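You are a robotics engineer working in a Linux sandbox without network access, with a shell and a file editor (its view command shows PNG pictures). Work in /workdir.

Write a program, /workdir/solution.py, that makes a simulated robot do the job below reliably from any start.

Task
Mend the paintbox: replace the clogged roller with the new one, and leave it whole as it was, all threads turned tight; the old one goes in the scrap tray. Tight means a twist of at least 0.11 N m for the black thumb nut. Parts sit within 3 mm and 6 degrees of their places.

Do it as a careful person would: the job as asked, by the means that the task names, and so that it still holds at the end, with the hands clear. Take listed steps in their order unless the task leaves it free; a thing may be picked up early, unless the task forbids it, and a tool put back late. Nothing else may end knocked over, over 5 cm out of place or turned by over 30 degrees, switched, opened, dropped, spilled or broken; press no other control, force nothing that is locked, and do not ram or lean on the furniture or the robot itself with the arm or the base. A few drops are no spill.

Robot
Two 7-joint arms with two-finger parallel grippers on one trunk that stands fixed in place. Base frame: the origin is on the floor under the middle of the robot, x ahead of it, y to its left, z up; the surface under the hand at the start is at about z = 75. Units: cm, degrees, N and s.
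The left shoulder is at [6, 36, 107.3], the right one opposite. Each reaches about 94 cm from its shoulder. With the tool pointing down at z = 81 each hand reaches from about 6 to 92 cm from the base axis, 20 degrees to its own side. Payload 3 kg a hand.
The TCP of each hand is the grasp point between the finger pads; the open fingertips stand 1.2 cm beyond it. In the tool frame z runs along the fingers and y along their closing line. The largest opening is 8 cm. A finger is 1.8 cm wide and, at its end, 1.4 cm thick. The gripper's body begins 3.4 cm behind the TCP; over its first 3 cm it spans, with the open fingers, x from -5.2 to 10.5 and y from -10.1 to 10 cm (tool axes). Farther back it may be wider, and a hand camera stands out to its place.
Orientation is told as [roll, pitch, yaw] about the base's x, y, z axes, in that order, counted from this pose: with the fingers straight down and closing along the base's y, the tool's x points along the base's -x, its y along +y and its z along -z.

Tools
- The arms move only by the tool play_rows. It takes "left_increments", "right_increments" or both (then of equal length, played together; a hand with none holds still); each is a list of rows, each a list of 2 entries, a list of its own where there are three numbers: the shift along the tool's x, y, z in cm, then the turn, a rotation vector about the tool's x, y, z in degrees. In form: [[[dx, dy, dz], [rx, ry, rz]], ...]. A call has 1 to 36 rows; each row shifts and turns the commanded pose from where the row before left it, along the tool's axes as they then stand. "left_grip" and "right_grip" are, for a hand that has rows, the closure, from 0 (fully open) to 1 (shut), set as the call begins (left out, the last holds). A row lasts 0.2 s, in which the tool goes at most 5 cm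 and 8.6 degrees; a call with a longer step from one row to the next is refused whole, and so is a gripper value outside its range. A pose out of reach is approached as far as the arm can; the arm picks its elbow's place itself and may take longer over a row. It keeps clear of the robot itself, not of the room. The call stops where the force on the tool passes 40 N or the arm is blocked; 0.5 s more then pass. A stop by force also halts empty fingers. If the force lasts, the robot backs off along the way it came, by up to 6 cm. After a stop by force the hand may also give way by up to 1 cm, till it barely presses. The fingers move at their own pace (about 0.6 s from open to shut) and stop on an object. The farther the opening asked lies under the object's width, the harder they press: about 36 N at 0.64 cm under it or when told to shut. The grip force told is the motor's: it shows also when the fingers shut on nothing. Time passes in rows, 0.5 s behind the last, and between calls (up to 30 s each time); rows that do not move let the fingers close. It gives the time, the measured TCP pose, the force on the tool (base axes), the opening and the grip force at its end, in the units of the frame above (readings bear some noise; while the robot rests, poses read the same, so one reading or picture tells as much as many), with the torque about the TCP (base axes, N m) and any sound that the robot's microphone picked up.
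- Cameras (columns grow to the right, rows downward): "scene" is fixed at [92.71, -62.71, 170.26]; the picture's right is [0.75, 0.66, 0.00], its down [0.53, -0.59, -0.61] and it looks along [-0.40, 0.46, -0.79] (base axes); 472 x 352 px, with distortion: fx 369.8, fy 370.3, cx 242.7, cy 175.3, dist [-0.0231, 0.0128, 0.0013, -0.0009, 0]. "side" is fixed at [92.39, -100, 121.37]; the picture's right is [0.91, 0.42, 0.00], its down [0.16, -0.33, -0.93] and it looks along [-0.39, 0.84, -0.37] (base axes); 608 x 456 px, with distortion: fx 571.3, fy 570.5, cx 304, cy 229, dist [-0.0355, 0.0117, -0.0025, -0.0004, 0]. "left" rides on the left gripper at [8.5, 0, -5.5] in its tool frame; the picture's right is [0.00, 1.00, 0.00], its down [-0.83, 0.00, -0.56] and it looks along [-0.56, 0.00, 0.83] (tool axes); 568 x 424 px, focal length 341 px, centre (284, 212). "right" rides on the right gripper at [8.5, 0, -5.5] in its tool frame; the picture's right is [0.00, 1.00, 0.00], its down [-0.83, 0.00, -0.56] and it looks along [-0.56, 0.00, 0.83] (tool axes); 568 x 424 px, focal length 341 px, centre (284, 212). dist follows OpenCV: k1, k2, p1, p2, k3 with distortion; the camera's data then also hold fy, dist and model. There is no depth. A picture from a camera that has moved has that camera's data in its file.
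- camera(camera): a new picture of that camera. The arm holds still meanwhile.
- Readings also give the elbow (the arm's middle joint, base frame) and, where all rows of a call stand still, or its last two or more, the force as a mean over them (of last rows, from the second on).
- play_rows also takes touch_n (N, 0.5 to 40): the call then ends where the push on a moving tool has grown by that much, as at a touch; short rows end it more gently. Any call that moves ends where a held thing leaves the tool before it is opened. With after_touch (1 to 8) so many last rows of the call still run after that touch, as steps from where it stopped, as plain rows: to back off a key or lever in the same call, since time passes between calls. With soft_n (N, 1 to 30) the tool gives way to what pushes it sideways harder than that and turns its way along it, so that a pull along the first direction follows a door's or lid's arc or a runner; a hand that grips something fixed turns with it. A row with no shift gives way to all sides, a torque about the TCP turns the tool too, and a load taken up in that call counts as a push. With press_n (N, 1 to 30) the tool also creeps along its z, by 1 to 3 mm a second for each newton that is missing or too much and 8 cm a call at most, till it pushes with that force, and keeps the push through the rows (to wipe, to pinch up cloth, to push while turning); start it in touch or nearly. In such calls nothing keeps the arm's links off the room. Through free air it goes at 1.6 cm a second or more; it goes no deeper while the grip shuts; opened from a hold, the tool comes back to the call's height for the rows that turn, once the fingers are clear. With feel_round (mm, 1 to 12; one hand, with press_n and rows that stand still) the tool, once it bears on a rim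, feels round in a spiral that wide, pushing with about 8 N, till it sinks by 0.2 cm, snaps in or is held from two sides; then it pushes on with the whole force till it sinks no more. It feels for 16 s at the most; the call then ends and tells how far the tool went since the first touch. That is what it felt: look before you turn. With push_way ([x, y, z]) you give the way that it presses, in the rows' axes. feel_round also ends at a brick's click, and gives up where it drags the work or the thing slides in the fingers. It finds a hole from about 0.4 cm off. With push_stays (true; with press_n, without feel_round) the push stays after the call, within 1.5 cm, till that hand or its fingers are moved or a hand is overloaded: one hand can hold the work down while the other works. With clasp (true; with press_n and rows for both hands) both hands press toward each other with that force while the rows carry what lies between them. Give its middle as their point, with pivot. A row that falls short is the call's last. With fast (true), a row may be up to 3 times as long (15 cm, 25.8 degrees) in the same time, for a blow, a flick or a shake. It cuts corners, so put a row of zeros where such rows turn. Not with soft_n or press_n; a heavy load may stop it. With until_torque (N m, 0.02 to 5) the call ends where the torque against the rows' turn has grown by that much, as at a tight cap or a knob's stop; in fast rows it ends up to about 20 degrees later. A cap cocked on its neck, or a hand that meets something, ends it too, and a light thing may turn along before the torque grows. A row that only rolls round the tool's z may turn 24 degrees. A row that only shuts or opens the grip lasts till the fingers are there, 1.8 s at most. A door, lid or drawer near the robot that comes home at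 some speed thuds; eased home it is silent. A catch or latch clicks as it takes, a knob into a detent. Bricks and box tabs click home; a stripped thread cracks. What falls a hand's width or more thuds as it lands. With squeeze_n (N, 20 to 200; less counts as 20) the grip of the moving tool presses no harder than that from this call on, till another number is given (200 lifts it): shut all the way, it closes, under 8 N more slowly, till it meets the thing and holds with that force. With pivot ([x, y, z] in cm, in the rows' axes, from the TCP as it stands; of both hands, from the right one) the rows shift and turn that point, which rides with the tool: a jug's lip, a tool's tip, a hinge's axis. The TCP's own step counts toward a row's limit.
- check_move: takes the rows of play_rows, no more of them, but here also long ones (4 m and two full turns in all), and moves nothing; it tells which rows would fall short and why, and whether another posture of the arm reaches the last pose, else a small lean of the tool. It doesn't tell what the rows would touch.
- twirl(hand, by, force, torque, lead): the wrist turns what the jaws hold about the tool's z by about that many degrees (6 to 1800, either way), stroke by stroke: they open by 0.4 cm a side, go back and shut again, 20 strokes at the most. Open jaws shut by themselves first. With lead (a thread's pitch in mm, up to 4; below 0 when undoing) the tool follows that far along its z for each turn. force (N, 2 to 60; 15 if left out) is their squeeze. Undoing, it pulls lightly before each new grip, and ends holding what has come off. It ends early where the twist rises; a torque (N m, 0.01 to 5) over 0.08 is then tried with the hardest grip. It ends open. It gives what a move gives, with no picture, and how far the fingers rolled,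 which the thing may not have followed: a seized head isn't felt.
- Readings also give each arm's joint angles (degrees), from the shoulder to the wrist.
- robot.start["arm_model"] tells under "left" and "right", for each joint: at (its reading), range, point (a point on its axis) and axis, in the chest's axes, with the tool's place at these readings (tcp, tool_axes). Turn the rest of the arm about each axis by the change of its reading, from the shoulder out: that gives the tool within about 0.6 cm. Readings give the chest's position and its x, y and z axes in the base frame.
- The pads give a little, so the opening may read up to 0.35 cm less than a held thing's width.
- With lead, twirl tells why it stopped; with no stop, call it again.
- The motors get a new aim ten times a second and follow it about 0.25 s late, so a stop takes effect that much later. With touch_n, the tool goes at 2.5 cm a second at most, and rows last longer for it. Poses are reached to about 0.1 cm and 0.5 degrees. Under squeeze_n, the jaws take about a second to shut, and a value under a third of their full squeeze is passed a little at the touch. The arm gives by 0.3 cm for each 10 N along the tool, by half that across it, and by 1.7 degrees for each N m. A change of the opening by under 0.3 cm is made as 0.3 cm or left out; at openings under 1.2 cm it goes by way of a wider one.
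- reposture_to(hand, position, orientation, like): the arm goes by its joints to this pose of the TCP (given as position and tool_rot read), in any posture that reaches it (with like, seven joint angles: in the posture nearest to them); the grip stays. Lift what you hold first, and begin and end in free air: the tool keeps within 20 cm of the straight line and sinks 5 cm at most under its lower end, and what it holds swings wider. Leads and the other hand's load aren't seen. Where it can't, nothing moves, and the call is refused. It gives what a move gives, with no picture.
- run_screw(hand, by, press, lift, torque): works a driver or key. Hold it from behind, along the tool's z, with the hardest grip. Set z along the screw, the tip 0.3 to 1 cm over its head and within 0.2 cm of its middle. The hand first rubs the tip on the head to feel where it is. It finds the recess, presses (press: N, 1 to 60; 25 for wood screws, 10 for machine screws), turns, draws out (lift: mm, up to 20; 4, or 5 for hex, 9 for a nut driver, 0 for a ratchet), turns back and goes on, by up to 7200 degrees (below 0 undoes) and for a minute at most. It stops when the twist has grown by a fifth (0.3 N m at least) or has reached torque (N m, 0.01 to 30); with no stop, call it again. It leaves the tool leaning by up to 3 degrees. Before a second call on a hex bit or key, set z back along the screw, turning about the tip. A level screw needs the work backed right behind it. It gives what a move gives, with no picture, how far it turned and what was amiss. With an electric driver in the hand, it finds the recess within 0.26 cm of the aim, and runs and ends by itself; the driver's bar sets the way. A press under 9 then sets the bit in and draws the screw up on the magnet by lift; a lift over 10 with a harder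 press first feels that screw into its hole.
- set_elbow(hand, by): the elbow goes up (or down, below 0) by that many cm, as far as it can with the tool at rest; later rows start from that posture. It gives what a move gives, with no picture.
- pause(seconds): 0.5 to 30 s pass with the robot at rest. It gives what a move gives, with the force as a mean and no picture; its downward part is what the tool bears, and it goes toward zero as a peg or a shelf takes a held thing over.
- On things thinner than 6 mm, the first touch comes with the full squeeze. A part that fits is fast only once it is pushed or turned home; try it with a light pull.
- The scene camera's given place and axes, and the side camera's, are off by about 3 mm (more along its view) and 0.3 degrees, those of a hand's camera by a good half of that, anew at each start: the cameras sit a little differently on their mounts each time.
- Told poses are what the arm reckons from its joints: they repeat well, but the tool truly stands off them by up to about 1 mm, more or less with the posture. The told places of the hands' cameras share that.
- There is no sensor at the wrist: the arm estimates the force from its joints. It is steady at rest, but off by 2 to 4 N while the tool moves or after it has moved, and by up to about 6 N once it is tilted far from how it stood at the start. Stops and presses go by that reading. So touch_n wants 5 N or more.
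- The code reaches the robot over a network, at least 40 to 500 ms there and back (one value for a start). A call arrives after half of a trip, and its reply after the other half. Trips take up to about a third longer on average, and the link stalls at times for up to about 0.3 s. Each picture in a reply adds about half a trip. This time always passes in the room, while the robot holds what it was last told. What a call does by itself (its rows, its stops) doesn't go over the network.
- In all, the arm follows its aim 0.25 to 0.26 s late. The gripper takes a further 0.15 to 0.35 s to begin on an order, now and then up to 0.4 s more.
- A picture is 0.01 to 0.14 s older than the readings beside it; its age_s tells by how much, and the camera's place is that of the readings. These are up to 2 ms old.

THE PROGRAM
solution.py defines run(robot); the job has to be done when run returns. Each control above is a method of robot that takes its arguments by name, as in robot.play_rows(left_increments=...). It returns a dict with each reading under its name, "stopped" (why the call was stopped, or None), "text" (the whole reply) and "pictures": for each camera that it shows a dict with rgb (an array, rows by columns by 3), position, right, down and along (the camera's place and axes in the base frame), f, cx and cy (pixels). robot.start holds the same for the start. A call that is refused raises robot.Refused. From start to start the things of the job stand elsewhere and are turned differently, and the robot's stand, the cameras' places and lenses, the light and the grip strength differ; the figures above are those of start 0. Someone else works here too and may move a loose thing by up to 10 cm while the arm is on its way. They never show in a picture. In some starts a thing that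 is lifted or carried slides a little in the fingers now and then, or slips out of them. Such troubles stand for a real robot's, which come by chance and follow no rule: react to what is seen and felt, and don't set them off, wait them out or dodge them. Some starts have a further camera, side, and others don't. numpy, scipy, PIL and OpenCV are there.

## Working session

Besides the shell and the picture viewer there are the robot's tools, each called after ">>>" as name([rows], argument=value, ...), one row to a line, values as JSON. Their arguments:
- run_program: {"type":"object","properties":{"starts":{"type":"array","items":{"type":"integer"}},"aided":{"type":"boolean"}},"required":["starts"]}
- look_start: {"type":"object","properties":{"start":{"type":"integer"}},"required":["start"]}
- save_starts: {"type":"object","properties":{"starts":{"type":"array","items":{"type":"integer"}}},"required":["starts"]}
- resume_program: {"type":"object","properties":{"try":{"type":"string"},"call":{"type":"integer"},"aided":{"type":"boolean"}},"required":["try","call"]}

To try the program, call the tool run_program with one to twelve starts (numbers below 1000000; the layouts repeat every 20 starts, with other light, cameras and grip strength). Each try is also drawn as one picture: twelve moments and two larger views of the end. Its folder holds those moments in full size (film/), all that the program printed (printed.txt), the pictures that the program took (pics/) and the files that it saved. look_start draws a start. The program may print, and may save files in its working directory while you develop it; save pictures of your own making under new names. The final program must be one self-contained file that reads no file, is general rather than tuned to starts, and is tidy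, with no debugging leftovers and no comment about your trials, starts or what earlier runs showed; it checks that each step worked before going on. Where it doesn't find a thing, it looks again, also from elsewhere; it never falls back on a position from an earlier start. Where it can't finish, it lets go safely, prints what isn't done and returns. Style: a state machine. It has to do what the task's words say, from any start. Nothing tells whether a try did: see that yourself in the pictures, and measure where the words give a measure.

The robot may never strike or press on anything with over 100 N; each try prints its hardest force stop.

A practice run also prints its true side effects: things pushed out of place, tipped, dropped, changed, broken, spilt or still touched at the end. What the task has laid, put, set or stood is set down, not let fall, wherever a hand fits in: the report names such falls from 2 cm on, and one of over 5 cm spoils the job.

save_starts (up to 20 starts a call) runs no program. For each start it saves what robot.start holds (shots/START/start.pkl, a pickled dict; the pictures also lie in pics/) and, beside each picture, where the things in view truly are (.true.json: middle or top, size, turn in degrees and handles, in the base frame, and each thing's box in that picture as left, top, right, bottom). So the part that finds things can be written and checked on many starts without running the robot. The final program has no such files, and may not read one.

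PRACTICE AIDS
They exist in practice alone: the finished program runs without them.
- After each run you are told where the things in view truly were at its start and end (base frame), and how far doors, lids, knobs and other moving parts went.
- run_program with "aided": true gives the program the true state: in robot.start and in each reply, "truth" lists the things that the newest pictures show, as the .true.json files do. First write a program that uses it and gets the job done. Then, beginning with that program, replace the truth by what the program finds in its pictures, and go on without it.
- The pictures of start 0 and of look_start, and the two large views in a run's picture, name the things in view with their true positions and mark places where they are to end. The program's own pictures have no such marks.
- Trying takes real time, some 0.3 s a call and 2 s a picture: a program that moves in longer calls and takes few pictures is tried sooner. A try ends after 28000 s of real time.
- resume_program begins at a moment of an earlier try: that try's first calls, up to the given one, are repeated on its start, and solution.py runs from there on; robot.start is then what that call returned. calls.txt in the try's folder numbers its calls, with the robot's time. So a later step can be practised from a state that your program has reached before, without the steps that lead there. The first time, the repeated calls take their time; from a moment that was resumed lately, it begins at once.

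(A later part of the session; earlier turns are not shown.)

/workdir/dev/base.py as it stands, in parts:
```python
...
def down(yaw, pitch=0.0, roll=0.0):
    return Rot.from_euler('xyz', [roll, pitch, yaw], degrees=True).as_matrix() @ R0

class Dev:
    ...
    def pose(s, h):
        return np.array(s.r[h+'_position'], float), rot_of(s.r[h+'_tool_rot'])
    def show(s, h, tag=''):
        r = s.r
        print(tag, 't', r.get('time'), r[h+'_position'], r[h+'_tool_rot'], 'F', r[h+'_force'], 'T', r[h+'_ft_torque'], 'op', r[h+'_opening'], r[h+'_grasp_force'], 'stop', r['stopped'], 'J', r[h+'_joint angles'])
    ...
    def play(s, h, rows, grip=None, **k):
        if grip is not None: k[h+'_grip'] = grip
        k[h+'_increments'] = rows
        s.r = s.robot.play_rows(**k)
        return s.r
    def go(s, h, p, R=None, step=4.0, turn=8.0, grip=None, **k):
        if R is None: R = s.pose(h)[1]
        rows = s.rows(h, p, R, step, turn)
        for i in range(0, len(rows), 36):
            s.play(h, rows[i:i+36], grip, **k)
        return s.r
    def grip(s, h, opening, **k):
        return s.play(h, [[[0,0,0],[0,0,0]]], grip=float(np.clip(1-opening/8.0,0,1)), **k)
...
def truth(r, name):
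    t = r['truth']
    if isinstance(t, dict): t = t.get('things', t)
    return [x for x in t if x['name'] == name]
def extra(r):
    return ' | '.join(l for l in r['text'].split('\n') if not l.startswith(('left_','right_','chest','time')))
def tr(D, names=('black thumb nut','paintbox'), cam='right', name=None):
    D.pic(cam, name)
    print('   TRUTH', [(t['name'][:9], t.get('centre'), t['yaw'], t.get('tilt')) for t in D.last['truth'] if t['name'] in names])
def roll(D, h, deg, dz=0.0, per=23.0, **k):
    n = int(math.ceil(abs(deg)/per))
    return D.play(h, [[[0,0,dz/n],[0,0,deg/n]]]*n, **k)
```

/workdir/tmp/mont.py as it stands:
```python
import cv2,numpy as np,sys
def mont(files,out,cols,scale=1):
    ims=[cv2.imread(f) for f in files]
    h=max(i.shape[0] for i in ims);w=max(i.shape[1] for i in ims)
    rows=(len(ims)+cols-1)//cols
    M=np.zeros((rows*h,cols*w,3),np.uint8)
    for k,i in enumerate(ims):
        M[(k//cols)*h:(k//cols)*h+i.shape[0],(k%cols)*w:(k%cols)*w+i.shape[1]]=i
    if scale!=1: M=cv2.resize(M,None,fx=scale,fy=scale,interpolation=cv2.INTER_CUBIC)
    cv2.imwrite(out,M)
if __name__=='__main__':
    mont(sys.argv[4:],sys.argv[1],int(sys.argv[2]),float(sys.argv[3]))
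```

```bash
cd /workdir; head -16 runs/005_start0/printed.txt | cut -c1-250
```

```text
 t 7.8 [45.15, -1.07, 80.96] [-0.3, 0.1, 44.3] F [-2.6, -0.3, 1.7] T [0.15, -0.22, -0.1] op 2.76 0.0 stop None J [21.7, 24.7, 18.2, 131.3, -17.8, 26.2, 10.1]
undo 10.1 [45.17, -1.09, 80.98] [-0.3, 0.1, 49.5] T 0.0 op 2.11 17.9 right joints allow a turn about the tool's z of: [170.0, -240.0]
undo 10.9 [45.17, -1.09, 80.98] [-0.2, 0.1, 54.3] T 0.18 op 2.11 17.4 right joints allow a turn about the tool's z of: [170.0, -240.0]
undo 11.9 [45.17, -1.09, 80.98] [-0.2, 0.1, 59.4] T -0.04 op 2.11 17.0 right joints allow a turn about the tool's z of: [180.0, -230.0]
undo 12.7 [45.16, -1.09, 80.99] [-0.2, 0.1, 64.4] T -0.06 op 2.11 17.2 right joints allow a turn about the tool's z of: [180.0, -230.0]
undo 13.6 [45.16, -1.08, 80.99] [-0.2, 0.1, 69.3] T -0.01 op 2.11 17.8 right joints allow a turn about the tool's z of: [190.0, -220.0]
undo 14.5 [45.16, -1.08, 80.99] [-0.2, 0.1, 74.4] T -0.22 op 2.11 17.1 right joints allow a turn about the tool's z of: [190.0, -220.0]
undo 15.4 [45.15, -1.08, 80.99] [-0.2, 0.1, 79.3] T -0.08 op 2.11 18.1 right joints allow a turn about the tool's z of: [200.0, -210.0]
undo 16.3 [45.15, -1.08, 80.99] [-0.2, 0.1, 84.5] T -0.18 op 2.11 17.4 right joints allow a turn about the tool's z of: [200.0, -210.0]
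undo 17.7 [45.09, -1.12, 81.03] [-0.1, 0.2, 164.7] T -0.18 op 2.11 17.4 right joints allow a turn about the tool's z of: [280.0, -130.0]
   TRUTH [('paintbox', [48.9, 2.5, 77.8], 44.0, 0), ('black thu', [45.2, -1.1, 80.2], 165.0, 0), ('black thu', [52.6, 6.1, 80.2], 44.0, 0)]
until .08 19.4 [45.09, -1.12, 81.03] [-0.1, 0.1, 157.2] T 0.05 op 2.11 17.6 right joints allow a turn about the tool's z of: [270.0, -140.0] | stopped in row 4 (right hand): the torque grew by the amount asked; the commanded pose is now the measured 
until .08 22.1 [45.11, -1.1, 81.02] [-0.1, 0.1, 127.0] T -0.15 op 2.11 17.5 right joints allow a turn about the tool's z of: [240.0, -170.0]
until .08 24.8 [45.13, -1.09, 81.01] [0.0, 0.1, 97.0] T -0.15 op 2.11 18.2 right joints allow a turn about the tool's z of: [210.0, -200.0]
until .08 26.2 [45.13, -1.09, 81.01] [0.0, 0.1, 89.1] T -0.24 op 2.11 18.2 right joints allow a turn about the tool's z of: [210.0, -200.0] | stopped in row 4 (right hand): the torque grew by the amount asked; the commanded pose is now the measured o
   TRUTH [('paintbox', [48.9, 2.5, 77.8], 44.0, 0), ('black thu', [45.2, -1.1, 80.2], 89.0, 0), ('black thu', [52.6, 6.1, 80.2], 44.0, 0)]
```

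```bash
cd /workdir; cat > dev/e5.py <<'E'
def run(robot):
    D = Dev(robot)
    box = truth(robot.start, 'paintbox')[0]
    c = np.array(box['centre']); a = box['yaw']+0.4
    u = np.array([math.cos(math.radians(a)), math.sin(math.radians(a)), 0])
    h = 'right'
    p, R = D.pose(h)
    D.go(h, [p[0], p[1], 110])
    D.go(h, [c[0], c[1], 110])
    n = c - 5.2*u
    yaw = a
    D.go(h, [n[0], n[1], 85], down(yaw), grip=1-2.7/8)
    D.go(h, [n[0], n[1], 83], down(yaw))
    D.go(h, [n[0], n[1], 80.95], down(yaw), step=0.4); D.show(h)
    D.grip(h, 0, squeeze_n=200)
    def st(tag):
        r = D.r
        print(tag, r['time'], r[h+'_position'][2], r[h+'_tool_rot'][2], 'Fz', r[h+'_force'][2], 'T', r[h+'_ft_torque'][2], 'op', r[h+'_opening'], r[h+'_grasp_force'], ' | '.join(x for x in extra(r).split(' | ') if 'allow' not in x))
    roll(D, h, -40); st('undo')
    for i in range(30):
        roll(D, h, 2); st('free')
        if i in (19,24,29): tr(D)
    D.play(h, [[[0,0,0.5],[0,0,0]]]); st('press')
    for i in range(40):
        roll(D, h, 2); st('pressed')
        if i % 8 == 7: tr(D)
E
cat dev/base.py dev/e5.py > solution.py
```

```text
(no output)
```

>>> run_program(starts=[0], aided=true)

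```text
start 0: the program ran to its end; ended at 74 s after 86 calls; force stops 0; side effects: paint nut is still touched; picture: runs/006_start0/film.png
truly, at the start (base frame, cm): paintbox middle [48.9, 2.5, 77.8], turned 44.0 degrees; new roller middle [56.2, -17.4, 77.7], turned 81.0 degrees; roller cover middle [48.9, 2.5, 80.0], turned 44.0 degrees; black thumb nut middle [45.2, -1.1, 80.2], turned 44.0 degrees; black thumb nut middle [52.6, 6.2, 80.2], turned 44.0 degrees; clogged roller middle [48.9, 2.5, 78.4], turned 44.0 degrees; scrap tin top [39.8, 23.2, 75.4], turned -59.0 degrees; rivet press lever middle [72.8, 33.4, 103.9], turned to -0.0 degrees (shut 0.0, open 55.0); rivet press ram middle [69.0, 30.0, 89.5], slid to -0.0 (shut 0.0, open 2.6); hot stamp lever middle [71.9, 57.6, 105.0], turned to -0.0 degrees (shut 0.0, open 55.0); hot stamp ram middle [70.0, 53.5, 87.2], slid to -0.0 (shut 0.0, open 2.6); nylon mallet middle [64.3, 41.3, 77.0], turned -1.0 degrees; hot stamp press middle [67.2, 53.5, 86.2], turned 90.0 degrees; roller rest middle [56.2, -17.4, 76.4], turned 81.0 degrees; crooked brown whisker middle [60.9, 20.9, 75.6], turned 144.0 degrees; brown whisker middle [58.8, 20.4, 75.6], turned -62.0 degrees
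truly, at the end (base frame, cm): paintbox middle [48.9, 2.5, 77.8], turned 44.0 degrees; new roller middle [56.2, -17.4, 77.7], turned 81.0 degrees; roller cover middle [48.9, 2.5, 80.0], turned 44.0 degrees; black thumb nut middle [45.2, -1.1, 80.2], turned 32.0 degrees; black thumb nut middle [52.6, 6.2, 80.2], turned 44.0 degrees; clogged roller middle [48.9, 2.5, 78.4], turned 44.0 degrees; scrap tin top [39.8, 23.2, 75.4], turned -59.0 degrees; rivet press lever middle [72.8, 33.4, 103.9], turned to -0.0 degrees (shut 0.0, open 55.0); rivet press ram middle [69.0, 30.0, 89.5], slid to -0.0 (shut 0.0, open 2.6); roller rest middle [56.2, -17.4, 76.4], turned 81.0 degrees; brown whisker middle [59.4, 15.5, 75.6], turned 74.0 degrees; brown whisker middle [61.3, 15.7, 75.6], turned -62.0 degrees; brown cat holder middle [59.4, 18.0, 75.3], turned 96.0 degrees; pattern sheet middle [68.8, 4.6, 75.0], its own corners [[75.2, 4.9, 75.2], [70.6, 10.7, 75.0], [62.3, 4.2, 75.0], [66.9, -1.6, 75.0]], 100% lying open; brown nose middle [60.1, 18.1, 75.5], turned 96.0 degrees; memo pad middle [68.8, 5.6, 75.4], turned 136.0 degrees
truly, parts that move: rivet press lever turns from 0 (shut) to 55 (open) degrees: -0 at the start, -0 to -0 on the way, -0 at the end; rivet press ram slides from 0 (shut) to 26 (open) mm: -0 at the start, -0 to -0 on the way, -0 at the end; hot stamp lever turns from 0 (shut) to 55 (open) degrees: -0 at the start, -0 to -0 on the way, -0 at the end; hot stamp ram slides from 0 (shut) to 26 (open) mm: -0 at the start, -0 to -0 on the way, -0 at the end
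0.25 op 2.11 36.0 
pressed 43.8 80.9 10.5 Fz 9.2 T 0.14 op 2.11 35.5 
pressed 44.7 80.9 8.7 Fz 8.4 T 0.17 op 2.11 35.8 
   TRUTH [('paintbox', [48.9, 2.5, 77.8], 44.0, 0), ('black thu', [45.2, -1.1, 80.2], 34.0, 0), ('black thu', [52.6, 6.2, 80.2], 44.0, 0)]
pressed 45.8 80.9 6.8 Fz 8.4 T 0.12 op 2.11 36.5 
pressed 46.7 80.9 5.0 Fz 8.6 T 0.11 op 2.11 36.0 
pressed 47.6 80.9 2.8 Fz 9.2 T 0.24 op 2.08 36.6 
pressed 48.4 80.9 0.7 Fz 10.0 T 0.1 op 2.05 35.5 
pressed 49.3 80.9 -1.2 Fz 10.4 T 0.06 op 2.08 35.8 
pressed 50.2 80.9 -3.1 Fz 10.9 T 0.14 op 2.08 35.7 
pressed 51.1 80.9 -4.9 Fz 10.8 T 0.15 op 2.05 36.7 
pressed 52.0 80.89 -7.1 Fz 10.9 T 0.15 op 2.08 35.7 
   TRUTH [('paintbox', [48.9, 2.5, 77.8], 44.0, 0), ('black thu', [45.2, -1.1, 80.2], 33.0, 0), ('black thu', [52.6, 6.2, 80.2], 44.0, 0)]
pressed 53.0 80.89 -9.3 Fz 9.4 T 0.21 op 2.11 36.1 
pressed 53.9 80.89 -11.3 Fz 9.9 T 0.34 op 2.11 36.4 
pressed 54.8 80.89 -13.0 Fz 8.3 T 0.3 op 2.11 35.8 
pressed 55.6 80.89 -15.0 Fz 10.5 T 0.29 op 2.11 36.2 
pressed 56.5 80.89 -17.1 Fz 11.9 T 0.15 op 2.11 35.5 
pressed 57.4 80.89 -19.2 Fz 12.2 T 0.21 op 2.11 35.9 
pressed 58.2 80.89 -21.1 Fz 12.2 T 0.17 op 2.11 36.0 
pressed 59.1 80.89 -23.3 Fz 12.9 T 0.02 op 2.11 35.9 
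   TRUTH [('paintbox', [48.9, 2.5, 77.8], 44.0, 0), ('black thu', [45.2, -1.1, 80.2], 33.0, 0), ('black thu', [52.6, 6.2, 80.2], 44.0, 0)]
pressed 60.2 80.9 -25.4 Fz 12.4 T 0.09 op 2.11 35.7 
pressed 61.1 80.9 -27.4 Fz 12.5 T 0.15 op 2.11 35.3 
pressed 62.0 80.9 -29.5 Fz 13.1 T 0.11 op 2.11 36.3 
pressed 62.8 80.9 -31.6 Fz 13.4 T 0.2 op 2.11 36.2 
pressed 63.7 80.9 -33.2 Fz 13.0 T 0.2 op 2.11 35.8 
pressed 64.5 80.9 -35.2 Fz 12.9 T 0.17 op 2.08 35.9 
pressed 65.4 80.9 -37.2 Fz 12.2 T 0.19 op 2.05 36.1 
pressed 66.3 80.9 -39.0 Fz 13.7 T 0.11 op 2.08 35.6 
   TRUTH [('paintbox', [48.9, 2.5, 77.8], 44.0, 0), ('black thu', [45.2, -1.1, 80.2], 32.0, 0), ('black thu', [52.6, 6.2, 80.2], 44.0, 0)]
pressed 67.3 80.9 -41.0 Fz 14.2 T 0.2 op 2.08 35.9 
pressed 68.2 80.9 -43.0 Fz 12.0 T 0.36 op 2.05 35.9 
pressed 69.1 80.91 -45.1 Fz 12.5 T 0.26 op 2.08 35.4 
pressed 70.1 80.9 -47.2 Fz 12.5 T 0.26 op 2.11 36.4 
pressed 71.0 80.91 -49.1 Fz 12.2 T 0.41 op 2.11 36.1 
pressed 71.9 80.9 -51.0 Fz 11.1 T 0.33 op 2.11 35.9 
pressed 72.8 80.91 -53.3 Fz 11.2 T 0.36 op 2.11 36.0 
pressed 73.7 80.91 -55.0 Fz 10.6 T 0.38 op 2.11 36.2 
   TRUTH [('paintbox', [48.9, 2.5, 77.8], 44.0, 0), ('black thu', [45.2, -1.1, 80.2], 32.0, 0), ('black thu', [52.6, 6.2, 80.2], 44.0, 0)]
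```

```bash
cd /workdir; head -42 runs/006_start0/printed.txt | cut -c1-150
```

```text
 t 7.8 [45.15, -1.07, 80.96] [-0.3, 0.1, 44.3] F [-2.6, -0.3, 1.7] T [0.15, -0.22, -0.1] op 2.76 0.0 stop None J [21.7, 24.7, 18.2, 131.3, -17.8, 26.2
undo 10.1 80.99 84.4 Fz 0.3 T 0.02 op 2.08 36.4 
free 10.9 80.99 82.4 Fz 0.0 T 0.08 op 2.08 35.9 
free 11.9 80.99 80.4 Fz -0.1 T -0.02 op 2.08 35.5 
free 12.7 80.99 78.6 Fz 1.0 T -0.03 op 2.08 35.7 
free 13.6 80.99 76.5 Fz 1.2 T -0.02 op 2.08 36.3 
free 14.5 80.99 74.5 Fz 0.5 T -0.16 op 2.08 35.6 
free 15.4 80.99 72.3 Fz 1.2 T -0.08 op 2.08 36.6 
free 16.3 80.99 70.7 Fz 2.0 T -0.11 op 2.08 35.9 
free 17.1 80.99 68.6 Fz 1.9 T -0.03 op 2.08 35.7 
free 18.0 80.99 66.6 Fz 1.4 T -0.05 op 2.08 36.3 
free 18.9 80.99 64.3 Fz 0.9 T -0.04 op 2.08 35.9 
free 19.7 80.99 62.5 Fz 1.1 T 0.14 op 2.08 36.4 
free 20.6 80.99 60.5 Fz 1.1 T -0.04 op 2.08 36.5 
free 21.4 80.98 58.7 Fz 1.4 T -0.04 op 2.08 36.0 
free 22.3 80.98 56.5 Fz 1.5 T -0.02 op 2.08 36.1 
free 23.2 80.98 54.5 Fz 1.6 T -0.05 op 2.08 36.5 
free 24.0 80.98 52.7 Fz 2.0 T -0.09 op 2.08 35.7 
free 24.9 80.98 50.6 Fz 2.9 T -0.12 op 2.08 35.8 
free 25.8 80.98 48.5 Fz 2.3 T -0.15 op 2.08 35.6 
free 26.6 80.98 46.3 Fz 1.4 T -0.2 op 2.08 36.1 
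free 27.5 80.98 44.6 Fz 1.4 T -0.11 op 2.08 36.0 
   TRUTH [('paintbox', [48.9, 2.5, 77.8], 44.0, 0), ('black thu', [45.2, -1.1, 80.2], 45.0, 0), ('black thu', [52.6, 6.2, 80.2], 44.0, 0)]
free 28.6 80.98 42.5 Fz 1.1 T 0.09 op 2.08 36.4 
free 29.5 80.98 40.6 Fz 1.4 T -0.04 op 2.08 36.0 
free 30.4 80.98 38.7 Fz 2.3 T 0.02 op 2.08 35.8 
free 31.2 80.98 36.8 Fz 1.7 T 0.03 op 2.08 36.0 
free 32.1 80.98 34.8 Fz 2.4 T 0.15 op 2.08 36.0 
   TRUTH [('paintbox', [48.9, 2.5, 77.8], 44.0, 0), ('black thu', [45.2, -1.1, 80.2], 36.0, 0), ('black thu', [52.6, 6.1, 80.2], 44.0, 0)]
free 33.2 80.98 33.0 Fz 3.0 T 0.2 op 2.08 36.4 
free 34.1 80.98 30.7 Fz 2.1 T 0.25 op 2.11 35.9 
free 34.9 80.98 28.9 Fz 0.4 T 0.13 op 2.11 36.5 
free 35.8 80.97 26.9 Fz 1.1 T 0.24 op 2.11 35.8 
free 36.7 80.97 25.0 Fz 1.3 T 0.2 op 2.11 36.3 
   TRUTH [('paintbox', [48.9, 2.5, 77.8], 44.0, 0), ('black thu', [45.2, -1.1, 80.2], 35.0, 0), ('black thu', [52.6, 6.1, 80.2], 44.0, 0)]
press 37.8 80.97 24.7 Fz 13.2 T -0.04 op 2.11 35.5 
pressed 38.6 80.98 22.7 Fz 13.6 T 0.15 op 2.11 36.0 
pressed 39.5 80.97 21.0 Fz 12.6 T 0.18 op 2.11 36.2 
pressed 40.4 80.95 18.8 Fz 11.4 T 0.26 op 2.11 36.1 
pressed 41.2 80.93 16.6 Fz 9.5 T 0.27 op 2.11 36.0 
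pressed 42.1 80.91 14.9 Fz 10.1 T 0.23 op 2.11 36.1 
pressed 43.0 80.9 12.8 Fz 10.3 T 0.25 op 2.11 36.0 
```

```bash
cd /workdir; head -8 runs/004_start0/printed.txt | cut -c1-120
python3 - <<'E'
s=open('dev/base.py').read()
s=s.replace("""        k[h+'_increments'] = rows
""","""        q = []; err = np.zeros(6); unit = np.array([.01]*3+[.1]*3)
        for r in rows:
            w = np.r_[r[0], r[1]] + err
            v = np.round(w/unit)*unit; err = w - v
            q.append([[round(float(x),2) for x in v[:3]], [round(float(x),1) for x in v[3:]]])
        k[h+'_increments'] = q
""")
s+='''
def st(D, h, tag):
    r = D.r
    print(tag, r['time'], r[h+'_position'], r[h+'_tool_rot'], 'F', r[h+'_force'], 'T', r[h+'_ft_torque'][2], 'op', r[h+'_opening'], r[h+'_grasp_force'], 'J7', r[h+'_joint angles'][6], ' | '.join(x for x in extra(r).split(' | ') if 'allow' not in x))
def fine(D, h, p, R, **k):
    D.go(h, p, R, **k)
    for i in range(2):
        if np.linalg.norm(D.pose(h)[0] - np.array(p)) < 0.04: break
        D.go(h, p, R)
def dz(D, h, d, step=1.0, **k):
    n = int(math.ceil(abs(d)/step))
    return D.play(h, [[[0,0,-d/n],[0,0,0]]]*n, **k)
def uv(a):
    return np.array([math.cos(math.radians(a)), math.sin(math.radians(a)), 0])
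'''
open('dev/base.py','w').write(s)
E
cat > dev/e6.py <<'E'
def run(robot):
    D = Dev(robot)
    box = truth(robot.start, 'paintbox')[0]
    c = np.array(box['centre']); a = box['yaw']+0.4
    u = uv(a)
    h = 'right'
    p, R = D.pose(h)
    D.go(h, [p[0], p[1], 110])
    D.go(h, [c[0], c[1], 110])
    for sgn, park in ((-1, (36, -6)), (1, (34, 4))):
        n = c + sgn*5.2*u
        yaw = a
        D.go(h, [n[0], n[1], 86], down(yaw), grip=1-2.7/8)
        fine(D, h, [n[0], n[1], 82.5], down(yaw))
        dz(D, h, -1.55, 0.5); st(D, h, 'at nut')
        roll(D, h, 120)
        for i in range(9):
            D.grip(h, 0, squeeze_n=20)
            roll(D, h, -270, dz=-0.075); st(D, h, 'turned')
            if i == 8: break
            D.grip(h, 2.7)
            roll(D, h, 270)
        roll(D, h, 180)
        dz(D, h, 0.4); st(D, h, 'pull')
        dz(D, h, 2.5); st(D, h, 'lift'); tr(D, name='nut_hand%d' % sgn)
        D.go(h, [park[0], park[1], 84.5], down(0))
        D.go(h, [park[0], park[1], 77.2], down(0))
        dz(D, h, -1.2, 0.2, touch_n=6); st(D, h, 'down')
        D.grip(h, 3.5); dz(D, h, 3); tr(D, name='nut_table%d' % sgn)
        dz(D, h, 6, 3)
    c = np.array(truth(D.last, 'paintbox')[0]['centre']) if truth(D.last, 'paintbox') else c
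    D.go(h, [c[0], c[1], 86], down(a), grip=1-5/8); tr(D, name='cover0')
E
cat dev/base.py dev/e6.py > solution.py
```

```text
 t 4.9 [45.23, -1.07, 85.02] [0.2, -0.1, 44.4] F [-1.8, -2.0, 1.6] T [0.15, -0.38, -0.05] op 2.76 0.1 stop None J [19.0,
 t 5.8 [45.18, -1.18, 82.98] [0.2, -0.1, 44.2] F [-1.1, -2.7, 2.4] T [0.32, -0.16, -0.23] op 2.76 0.1 stop None J [20.0,
 t 6.7 [45.15, -1.19, 82.93] [-0.3, 0.0, 44.8] F [-1.3, -2.7, 2.3] T [0.28, -0.07, -0.11] op 2.76 0.0 stop None J [20.4,
 t 7.5 [45.25, -1.13, 83.07] [0.2, 0.0, 44.2] F [-1.3, -2.5, 2.6] T [0.3, -0.11, -0.09] op 2.76 0.1 stop None J [20.0, 2
 t 8.4 [45.23, -1.14, 83.06] [0.2, 0.0, 44.2] F [-1.3, -2.7, 2.6] T [0.32, -0.09, -0.09] op 2.76 0.1 stop None J [20.0, 
 t 9.3 [45.24, -1.14, 83.06] [0.2, 0.0, 44.2] F [-1.3, -2.6, 2.6] T [0.31, -0.1, -0.09] op 2.76 0.0 stop None J [20.0, 2
 t 11.2 [45.07, -1.04, 80.84] [-0.3, 0.0, 44.4] F [-1.8, -2.1, 2.5] T [0.42, -0.13, 0.27] op 2.76 0.1 stop None J [21.9,
   TRUTH [('paintbox', [48.9, 2.5, 77.8], 44.0, 0), ('black thu', [45.2, -1.1, 80.2], 44.0, 0), ('black thu', [52.6, 6.2
```

>>> run_program(starts=[0], aided=true)

```text
start 0: the program ran to its end; ended at 201 s after 106 calls; force stops 0; side effects: none; picture: runs/007_start0/film.png
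truly, at the start (base frame, cm): paintbox middle [48.9, 2.5, 77.8], turned 44.0 degrees; new roller middle [56.2, -17.4, 77.7], turned 81.0 degrees; roller cover middle [48.9, 2.5, 80.0], turned 44.0 degrees; black thumb nut middle [45.2, -1.1, 80.2], turned 44.0 degrees; black thumb nut middle [52.6, 6.2, 80.2], turned 44.0 degrees; clogged roller middle [48.9, 2.5, 78.4], turned 44.0 degrees; scrap tin top [39.8, 23.2, 75.4], turned -59.0 degrees; rivet press lever middle [72.8, 33.4, 103.9], turned to -0.0 degrees (shut 0.0, open 55.0); rivet press ram middle [69.0, 30.0, 89.5], slid to -0.0 (shut 0.0, open 2.6); hot stamp lever middle [71.9, 57.6, 105.0], turned to -0.0 degrees (shut 0.0, open 55.0); hot stamp ram middle [70.0, 53.5, 87.2], slid to -0.0 (shut 0.0, open 2.6); nylon mallet middle [64.3, 41.3, 77.0], turned -1.0 degrees; hot stamp press middle [67.2, 53.5, 86.2], turned 90.0 degrees; roller rest middle [56.2, -17.4, 76.4], turned 81.0 degrees; crooked brown whisker middle [60.9, 20.9, 75.6], turned 144.0 degrees; brown whisker middle [58.8, 20.4, 75.6], turned -62.0 degrees
truly, at the end (base frame, cm): paintbox middle [49.0, 2.5, 77.8], turned 44.0 degrees; new roller middle [56.2, -17.4, 77.7], turned 81.0 degrees; roller cover middle [48.9, 2.5, 80.0], turned 45.0 degrees; black thumb nut middle [45.3, -1.1, 80.8], turned 131.0 degrees; black thumb nut middle [52.7, 6.2, 80.8], turned 131.0 degrees; clogged roller middle [49.0, 2.5, 78.4], turned 44.0 degrees; rivet press lever middle [72.8, 33.4, 103.9], turned to -0.0 degrees (shut 0.0, open 55.0); rivet press ram middle [69.0, 30.0, 89.5], slid to -0.0 (shut 0.0, open 2.6); brown whisker middle [59.4, 15.5, 75.6], turned 74.0 degrees; brown whisker middle [61.3, 15.7, 75.6], turned -62.0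 degrees; brown cat holder middle [59.4, 18.0, 75.3], turned 96.0 degrees; brown nose middle [60.1, 18.1, 75.5], turned 96.0 degrees; pattern sheet middle [68.8, 4.6, 75.0], its own corners [[75.2, 4.9, 75.2], [70.6, 10.7, 75.0], [62.3, 4.2, 75.0], [66.9, -1.6, 75.0]], 100% lying open; memo pad middle [68.8, 5.6, 75.4], turned 136.0 degrees; brown whisker middle [58.8, 20.4, 75.6], turned -62.0 degrees; roller rest middle [56.2, -17.4, 76.4], turned 81.0 degrees
truly, parts that move: rivet press lever turns from 0 (shut) to 55 (open) degrees: -0 at the start, -0 to -0 on the way, -0 at the end; rivet press ram slides from 0 (shut) to 26 (open) mm: -0 at the start, -0 to -0 on the way, -0 at the end; hot stamp lever turns from 0 (shut) to 55 (open) degrees: -0 at the start, -0 to -0 on the way, -0 at the end; hot stamp ram slides from 0 (shut) to 26 (open) mm: -0 at the start, -0 to -0 on the way, -0 at the end
ck thu', [45.2, -1.2, 80.8], 131.0, 0), ('black thu', [52.6, 6.1, 80.2], 45.0, 0)]
down 97.0 [35.92, -5.96, 76.23] [-0.2, 0.2, -0.1] F [-1.1, -1.9, 3.1] T 0.02 op 0.0 1.0 J7 53.6 stopped in row 6 (right hand): the force on the tool changed by as much as was asked; the commanded pose now lies on the row's line, as far along as the tool got
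   TRUTH [('paintbox', [48.9, 2.5, 77.8], 45.0, 0), ('black thu', [45.2, -1.2, 80.8], 131.0, 0), ('black thu', [52.6, 6.1, 80.2], 45.0, 0)]
at nut 106.8 [52.62, 6.11, 80.92] [-0.2, -0.2, 44.4] F [0.6, -1.0, 2.0] T -0.24 op 2.7 0.1 J7 6.5 
turned 113.4 [52.63, 6.16, 81.1] [-0.1, 0.1, -165.6] F [-0.2, -1.6, 2.0] T -0.02 op 2.13 17.7 J7 -127.2 
turned 122.5 [52.58, 6.18, 81.17] [0.2, 0.1, -165.6] F [-1.5, -1.5, 2.0] T -0.01 op 2.13 17.3 J7 -127.2 
turned 131.4 [52.57, 6.16, 81.17] [0.0, -0.1, -165.5] F [-3.7, 0.7, 2.2] T -0.05 op 2.13 17.7 J7 -127.6 
turned 140.4 [52.58, 6.17, 81.25] [0.1, -0.1, -165.4] F [-4.7, 0.7, 0.7] T -0.1 op 2.13 18.4 J7 -127.7 
turned 149.1 [52.57, 6.18, 81.33] [0.0, -0.2, -165.3] F [-2.3, 0.9, 2.4] T -0.14 op 2.13 17.3 J7 -128.0 
turned 158.1 [52.55, 6.18, 81.42] [0.0, 0.1, -165.5] F [-2.3, 1.6, 3.5] T -0.06 op 2.13 18.2 J7 -127.7 
turned 167.3 [52.55, 6.18, 81.5] [0.1, -0.1, -165.1] F [-4.5, -1.3, 2.5] T -0.04 op 2.13 17.7 J7 -128.2 
turned 176.5 [52.55, 6.19, 81.54] [0.1, 0.1, -165.5] F [-3.2, 1.4, 0.9] T -0.16 op 2.13 18.1 J7 -127.7 
turned 185.3 [52.6, 6.16, 81.61] [-0.3, 0.1, -165.4] F [-0.8, -2.0, 0.4] T -0.21 op 2.13 17.3 J7 -128.1 
pull 188.6 [52.57, 6.14, 81.59] [0.2, 0.1, 14.3] F [-0.3, 2.3, -5.3] T -0.09 op 2.13 17.9 J7 31.9 
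lift 189.9 [52.64, 6.15, 84.59] [0.3, -0.2, 14.3] F [-1.6, -1.7, 3.6] T 0.03 op 0.7 0.1 J7 31.6 stopped in row 3 (right hand): the held thing left the tool; the commanded pose is now the measured one
   TRUTH [('paintbox', [49.0, 2.5, 77.8], 44.0, 0), ('black thu', [45.3, -1.1, 80.8], 131.0, 0), ('black thu', [52.7, 6.2, 80.8], 131.0, 0)]
down 195.2 [34.04, 4.04, 76.2] [-0.1, 0.2, 0.1] F [-2.9, -2.0, 1.9] T 0.03 op 0.0 0.8 J7 61.0 stopped in row 6 (right hand): the force on the tool changed by as much as was asked; the commanded pose now lies on the row's line, as far along as the tool got
   TRUTH [('paintbox', [49.0, 2.5, 77.8], 44.0, 0), ('black thu', [45.3, -1.1, 80.8], 131.0, 0), ('black thu', [52.7, 6.2, 80.8], 131.0, 0)]
   TRUTH [('paintbox', [49.0, 2.5, 77.8], 44.0, 0), ('black thu', [45.3, -1.1, 80.8], 131.0, 0), ('black thu', [52.7, 6.2, 80.8], 131.0, 0)]
```

```bash
cd /workdir; cat > dev/base.py <<'E'
import math, pickle, json
import numpy as np
import cv2
from scipy.spatial.transform import Rotation as Rot

R0 = np.diag([-1.0, 1.0, -1.0])
def rot_of(rpy):
    return Rot.from_euler('xyz', rpy, degrees=True).as_matrix() @ R0
def down(yaw, pitch=0.0, roll=0.0):
    return Rot.from_euler('xyz', [roll, pitch, yaw], degrees=True).as_matrix() @ R0
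def uv(a):
    return np.array([math.cos(math.radians(a)), math.sin(math.radians(a)), 0])
def extra(r):
    return ' | '.join(l for l in r['text'].split('\n') if not l.startswith(('left_','right_','chest','time')) and 'allow' not in l)
def truth(r, name):
    return [x for x in r['truth'] if x['name'] == name]
Z = [[0,0,0],[0,0,0]]
class Arm:
    def __init__(s, robot, h):
        s.robot = robot; s.h = h; s.r = robot.start; s.p, s.R = s.pose()
    def pose(s):
        return np.array(s.r[s.h+'_position'], float), rot_of(s.r[s.h+'_tool_rot'])
    def st(s, tag=''):
        r = s.r; h = s.h
        print(tag, r['time'], r[h+'_position'], 'e', (s.pose()[0]-s.p).round(2), r[h+'_tool_rot'], 'F', r[h+'_force'], 'T', r[h+'_ft_torque'][2], 'op', r[h+'_opening'], r[h+'_grasp_force'], 'J7', r[h+'_joint angles'][6], extra(r))
    def play(s, rows, grip=None, free=True, **k):
        if grip is not None: k[s.h+'_grip'] = float(np.clip(1-grip/8.0, 0, 1))
        q = []; err = np.zeros(6); unit = np.array([.01]*3+[.1]*3)
        for r in rows:
            w = np.r_[r[0], r[1]] + err
            v = np.round(w/unit)*unit; err = w - v
            q.append([[round(float(x),2) for x in v[:3]], [round(float(x),1) for x in v[3:]]])
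            s.p = s.p + s.R @ v[:3]; s.R = s.R @ Rot.from_rotvec(v[3:], degrees=True).as_matrix()
        k[s.h+'_increments'] = q
        s.r = s.robot.play_rows(**k)
        s.sync(free, 'press_n' in k)
        return s.r
    def sync(s, free=True, force=False):
        p, R = s.pose()
        rv = Rot.from_matrix(s.R.T @ R).as_rotvec()
        if force or s.r['stopped'] or (free and (np.linalg.norm(p-s.p) > 0.25 or np.degrees(np.linalg.norm(rv)) > 1.2)):
            s.p, s.R = p, R
        elif free:
            s.p = s.p + 0.2*(p-s.p); s.R = s.R @ Rot.from_rotvec(0.2*rv).as_matrix()
    def go(s, p, R=None, step=4.0, turn=8.0, grip=None, **k):
        if R is None: R = s.R
        rv = Rot.from_matrix(s.R.T @ R).as_rotvec(); d = np.array(p, float) - s.p
        n = max(1, int(math.ceil(max(np.linalg.norm(d)/step, np.degrees(np.linalg.norm(rv))/turn))))
        rows = []; Rc = s.R
        for i in range(n):
            rows.append([Rc.T @ d / n, np.degrees(rv/n)])
            Rc = Rc @ Rot.from_rotvec(rv/n).as_matrix()
        for i in range(0, n, 36):
            s.play(rows[i:i+36], grip, **k)
        return s.r
    def dz(s, d, step=1.0, **k):
        return s.go(s.p + [0,0,d], step=step, **k)
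    def grip(s, opening, **k):
        return s.play([Z], grip=opening, free=False, **k)
    def roll(s, deg, dz=0.0, per=23.0, **k):
        n = int(math.ceil(abs(deg)/per))
        return s.play([[[0,0,dz/n],[0,0,deg/n]]]*n, **k)
    def pic(s, name=None, names=(), cam=None):
        cam = cam or s.h
        r = s.robot.camera(camera=cam); p = r['pictures'][cam]; s.last = r
        if name:
            d = dict(p); d['truth'] = r.get('truth'); d['read'] = {k: v for k, v in r.items() if k not in ('pictures','truth')}
            pickle.dump(d, open(name+'.pkl','wb'))
        if names: print('   TRUTH', [(t['name'][:9], t.get('centre'), t['yaw'], t.get('tilt')) for t in r['truth'] if t['name'] in names])
        return p
NB = ('black thumb nut','paintbox'); CB = ('roller cover', 'paintbox'); RB = ('clogged roller', 'new roller', 'paintbox')
E
cat > dev/e6.py <<'E'
def run(robot):
    A = Arm(robot, 'right')
    box = truth(robot.start, 'paintbox')[0]
    c = np.array(box['centre']); a = box['yaw']+0.4
    u = uv(a)
    A.go([A.p[0], A.p[1], 110])
    A.go([c[0], c[1], 110])
    for sgn, park in ((-1, (36, -8)), (1, (33, -2))):
        n = c + sgn*5.2*u
        A.go([n[0], n[1], 86], down(a), grip=2.7)
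        A.go([n[0], n[1], 82.5], down(a))
        A.dz(-1.55, 0.5); A.st('at nut')
        A.roll(120)
        for i in range(9):
            A.grip(0, squeeze_n=20)
            A.roll(-270, dz=-0.075, free=False)
            if i == 8: break
            A.grip(2.7)
            A.roll(270)
        A.st('turned')
        A.dz(0.4, free=False); A.st('pull')
        A.dz(2.5); A.st('lift')
        A.roll(150); A.pic('nut_hand%d' % sgn, NB)
        A.go([park[0], park[1], 84.5], down(0))
        A.go([park[0], park[1], 77.2], down(0))
        A.dz(-1.2, 0.2, touch_n=6); A.st('down')
        A.grip(3.5); A.dz(3); A.pic('nut_table%d' % sgn, NB)
        A.dz(6, 3)
    A.go([c[0], c[1], 86], down(a), grip=5); A.pic('cover0', CB)
    A.go([c[0], c[1], 80.95], step=1); A.st('at cover')
    A.grip(0, squeeze_n=30); A.st('grip'); A.pic('cover1', CB)
    A.dz(2.2, 0.3); A.st('lifted'); A.pic('cover2', CB)
    A.dz(3); A.go([36, 9, 86], down(0)); A.pic('cover3', CB)
    A.go([36, 9, 77.6]); A.dz(-1.2, 0.2, touch_n=6); A.st('down')
    A.grip(5); A.dz(4); A.pic('cover4', CB); A.dz(6, 3)
    for k, (dy, z, pitch, fw) in enumerate([(0, 84, 0, 0), (-90, 84, 0, 0), (-90, 86, 25, 5), (-45, 84, 0, 0)]):
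        A.go(np.array([c[0], c[1], z]) + fw*uv(a+dy), down(a+dy, pitch)); A.pic('open%d' % k, RB)
E
cat dev/base.py dev/e6.py > solution.py
```

```text
(no output)
```

>>> run_program(starts=[0], aided=true)

```text
start 0: the program ran to its end; ended at 226 s after 124 calls; force stops 0; side effects: none; picture: runs/008_start0/film.png
truly, at the start (base frame, cm): paintbox middle [48.9, 2.5, 77.8], turned 44.0 degrees; new roller middle [56.2, -17.4, 77.7], turned 81.0 degrees; roller cover middle [48.9, 2.5, 80.0], turned 44.0 degrees; black thumb nut middle [45.2, -1.1, 80.2], turned 44.0 degrees; black thumb nut middle [52.6, 6.2, 80.2], turned 44.0 degrees; clogged roller middle [48.9, 2.5, 78.4], turned 44.0 degrees; scrap tin top [39.8, 23.2, 75.4], turned -59.0 degrees; rivet press lever middle [72.8, 33.4, 103.9], turned to -0.0 degrees (shut 0.0, open 55.0); rivet press ram middle [69.0, 30.0, 89.5], slid to -0.0 (shut 0.0, open 2.6); hot stamp lever middle [71.9, 57.6, 105.0], turned to -0.0 degrees (shut 0.0, open 55.0); hot stamp ram middle [70.0, 53.5, 87.2], slid to -0.0 (shut 0.0, open 2.6); nylon mallet middle [64.3, 41.3, 77.0], turned -1.0 degrees; hot stamp press middle [67.2, 53.5, 86.2], turned 90.0 degrees; roller rest middle [56.2, -17.4, 76.4], turned 81.0 degrees; crooked brown whisker middle [60.9, 20.9, 75.6], turned 144.0 degrees; brown whisker middle [58.8, 20.4, 75.6], turned -62.0 degrees
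truly, at the end (base frame, cm): paintbox middle [48.9, 2.6, 77.8], turned 45.0 degrees; new roller middle [56.2, -17.4, 77.7], turned 81.0 degrees; roller cover middle [36.1, 9.0, 76.0], turned 0.0 degrees; black thumb nut middle [36.0, -8.0, 75.7], turned 120.0 degrees; black thumb nut middle [32.9, -2.0, 75.7], turned 118.0 degrees; clogged roller middle [48.9, 2.6, 78.4], turned 44.0 degrees; rivet press lever middle [72.8, 33.4, 103.9], turned to -0.0 degrees (shut 0.0, open 55.0); rivet press ram middle [69.0, 30.0, 89.5], slid to -0.0 (shut 0.0, open 2.6); brown whisker middle [59.4, 15.5, 75.6], turned 74.0 degrees; brown whisker middle [61.3, 15.7, 75.6], turned -62.0 degrees; brown cat holder middle [59.4, 18.0, 75.3], turned 96.0 degrees; brown nose middle [60.1, 18.1, 75.5], turned 96.0 degrees; pattern sheet middle [68.8, 4.6, 75.0], its own corners [[75.2, 4.9, 75.2], [70.6, 10.7, 75.0], [62.3, 4.2, 75.0], [66.9, -1.6, 75.0]], 100% lying open; memo pad middle [68.8, 5.6, 75.4], turned 136.0 degrees; brown whisker middle [58.8, 20.4, 75.6], turned -62.0 degrees; roller rest middle [56.2, -17.4, 76.4], turned 81.0 degrees
truly, parts that move: rivet press lever turns from 0 (shut) to 55 (open) degrees: -0 at the start, -0 to -0 on the way, -0 at the end; rivet press ram slides from 0 (shut) to 26 (open) mm: -0 at the start, -0 to -0 on the way, -0 at the end; hot stamp lever turns from 0 (shut) to 55 (open) degrees: -0 at the start, -0 to -0 on the way, -0 at the end; hot stamp ram slides from 0 (shut) to 26 (open) mm: -0 at the start, -0 to -0 on the way, -0 at the end
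0.06 op 2.13 18.2 J7 -127.6 
pull 184.7 [52.56, 6.18, 81.96] e [-0.02 -0.02 -0.01] [0.1, 0.2, -165.5] F [-0.7, 0.1, 2.3] T -0.01 op 2.13 17.2 J7 -127.8 
lift 185.9 [52.6, 6.18, 84.46] e [ 0.01 -0.01 -0.01] [0.2, 0.0, -165.5] F [-1.2, -1.5, 1.4] T 0.11 op 2.13 18.0 J7 -129.1 
   TRUTH [('paintbox', [48.9, 2.6, 77.8], 45.0, 0), ('black thu', [36.0, -8.0, 75.7], 120.0, 0), ('black thu', [52.6, 6.1, 83.8], 163.0, 0)]
down 193.2 [32.98, -1.98, 76.43] e [0. 0. 0.] [0.0, 0.1, 0.2] F [-1.0, -0.8, 3.5] T 0.02 op 2.13 17.1 J7 61.0 stopped in row 7 (right hand): the force on the tool changed by as much as was asked; the commanded pose now lies on the row's line, as far along as the tool got
   TRUTH [('paintbox', [48.9, 2.6, 77.8], 45.0, 0), ('black thu', [36.0, -8.0, 75.7], 120.0, 0), ('black thu', [32.9, -2.0, 75.7], 118.0, 0)]
   TRUTH [('paintbox', [48.9, 2.6, 77.8], 45.0, 0), ('roller co', [48.9, 2.6, 80.0], 45.0, 0)]
at cover 201.2 [48.9, 2.44, 80.94] e [ 0.   -0.05 -0.  ] [0.1, -0.2, 44.3] F [-1.2, -1.0, 3.9] T 0.14 op 5.02 0.0 J7 6.4 
grip 202.7 [48.89, 2.46, 80.95] e [-0.01 -0.03  0.01] [0.1, -0.2, 44.3] F [-2.1, -1.1, 4.1] T 0.1 op 3.38 28.3 J7 6.5 
   TRUTH [('paintbox', [48.9, 2.6, 77.8], 45.0, 0), ('roller co', [49.0, 2.5, 80.0], 44.0, 0)]
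lifted 205.2 [48.85, 2.47, 83.15] e [-0.04 -0.01  0.  ] [0.1, -0.2, 44.3] F [-0.1, -1.7, 2.9] T -0.05 op 3.38 28.7 J7 5.7 
   TRUTH [('paintbox', [48.9, 2.6, 77.8], 45.0, 0), ('roller co', [48.9, 2.5, 82.2], 44.0, 0)]
   TRUTH [('paintbox', [48.9, 2.6, 77.8], 45.0, 0), ('roller co', [36.1, 9.0, 85.1], 1.0, 0)]
down 212.0 [36.05, 8.98, 76.97] e [0. 0. 0.] [0.0, -0.3, -0.1] F [-0.5, 0.0, 3.0] T 0.11 op 3.38 28.0 J7 64.6 stopped in row 6 (right hand): the force on the tool changed by as much as was asked; the commanded pose now lies on the row's line, as far along as the tool got
   TRUTH [('paintbox', [48.9, 2.6, 77.8], 45.0, 0), ('roller co', [36.1, 9.0, 76.0], 0.0, 0)]
   TRUTH [('paintbox', [48.9, 2.6, 77.8], 45.0, 0), ('new rolle', [56.2, -17.4, 77.7], 81.0, 0), ('clogged r', [48.9, 2.6, 78.4], 44.0, 0)]
   TRUTH [('paintbox', [48.9, 2.6, 77.8], 45.0, 0), ('new rolle', [56.2, -17.4, 77.7], 81.0, 0), ('clogged r', [48.9, 2.6, 78.4], 44.0, 0)]
   TRUTH [('paintbox', [48.9, 2.6, 77.8], 45.0, 0), ('new rolle', [56.2, -17.4, 77.7], 81.0, 0), ('clogged r', [48.9, 2.6, 78.4], 44.0, 0)]
   TRUTH [('paintbox', [48.9, 2.6, 77.8], 45.0, 0), ('new rolle', [56.2, -17.4, 77.7], 81.0, 0), ('clogged r', [48.9, 2.6, 78.4], 44.0, 0)]
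```

```bash
cd /workdir; head -14 runs/008_start0/printed.txt | cut -c1-260; python3 tmp/mont.py tmp/a.png 3 1 $(ls runs/008_start0/pics/*right.png | tail -11 | sed -n '1,2p;4,5p;7,11p'); tail -3 runs/008_start0/calls.txt
```

```text
at nut 7.3 [45.2, -1.15, 80.93] e [ 0.01 -0.01 -0.02] [0.2, 0.1, 44.3] F [-2.0, -2.2, 1.7] T -0.13 op 2.76 0.1 J7 9.4 
turned 87.0 [45.15, -1.14, 81.55] e [-0.02 -0.01 -0.02] [0.2, -0.2, -165.6] F [-1.8, 1.0, 3.3] T -0.03 op 2.13 17.6 J7 -126.6 
pull 87.8 [45.16, -1.13, 81.96] e [-0.01  0.   -0.01] [0.3, -0.2, -165.8] F [-0.9, -1.0, 1.8] T -0.02 op 2.13 17.1 J7 -126.8 
lift 89.1 [45.18, -1.15, 84.48] e [ 0.   -0.01  0.01] [0.3, -0.2, -165.8] F [-1.1, 0.9, 2.9] T -0.08 op 2.13 18.1 J7 -129.5 
   TRUTH [('paintbox', [48.9, 2.5, 77.8], 44.0, 0), ('black thu', [45.1, -1.1, 83.7], 165.0, 0), ('black thu', [52.6, 6.2, 80.2], 44.0, 0)]
down 96.9 [36.06, -8.02, 76.42] e [0. 0. 0.] [0.0, 0.0, -0.1] F [-0.8, -0.9, 2.7] T 0.09 op 2.13 17.6 J7 54.2 stopped in row 7 (right hand): the force on the tool changed by as much as was asked; the commanded pose now lies on the row's line, as far along as t
   TRUTH [('paintbox', [48.9, 2.5, 77.8], 44.0, 0), ('black thu', [36.0, -8.0, 75.7], 120.0, 0), ('black thu', [52.6, 6.2, 80.2], 44.0, 0)]
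at nut 105.0 [52.54, 6.21, 80.98] e [-0.06  0.05  0.01] [-0.2, -0.2, 44.6] F [-1.0, -1.0, 2.9] T -0.18 op 2.73 0.1 J7 8.5 
turned 183.8 [52.55, 6.21, 81.61] e [-0.03  0.01  0.04] [0.0, 0.2, -165.5] F [-2.5, -0.8, 3.2] T 0.06 op 2.13 18.2 J7 -127.6 
pull 184.7 [52.56, 6.18, 81.96] e [-0.02 -0.02 -0.01] [0.1, 0.2, -165.5] F [-0.7, 0.1, 2.3] T -0.01 op 2.13 17.2 J7 -127.8 
lift 185.9 [52.6, 6.18, 84.46] e [ 0.01 -0.01 -0.01] [0.2, 0.0, -165.5] F [-1.2, -1.5, 1.4] T 0.11 op 2.13 18.0 J7 -129.1 
   TRUTH [('paintbox', [48.9, 2.6, 77.8], 45.0, 0), ('black thu', [36.0, -8.0, 75.7], 120.0, 0), ('black thu', [52.6, 6.1, 83.8], 163.0, 0)]
down 193.2 [32.98, -1.98, 76.43] e [0. 0. 0.] [0.0, 0.1, 0.2] F [-1.0, -0.8, 3.5] T 0.02 op 2.13 17.1 J7 61.0 stopped in row 7 (right hand): the force on the tool changed by as much as was asked; the commanded pose now lies on the row's line, as far along as t
   TRUTH [('paintbox', [48.9, 2.6, 77.8], 45.0, 0), ('black thu', [36.0, -8.0, 75.7], 120.0, 0), ('black thu', [32.9, -2.0, 75.7], 118.0, 0)]
122 223.3 s camera
123 225.4 s play_rows
124 225.6 s camera
```

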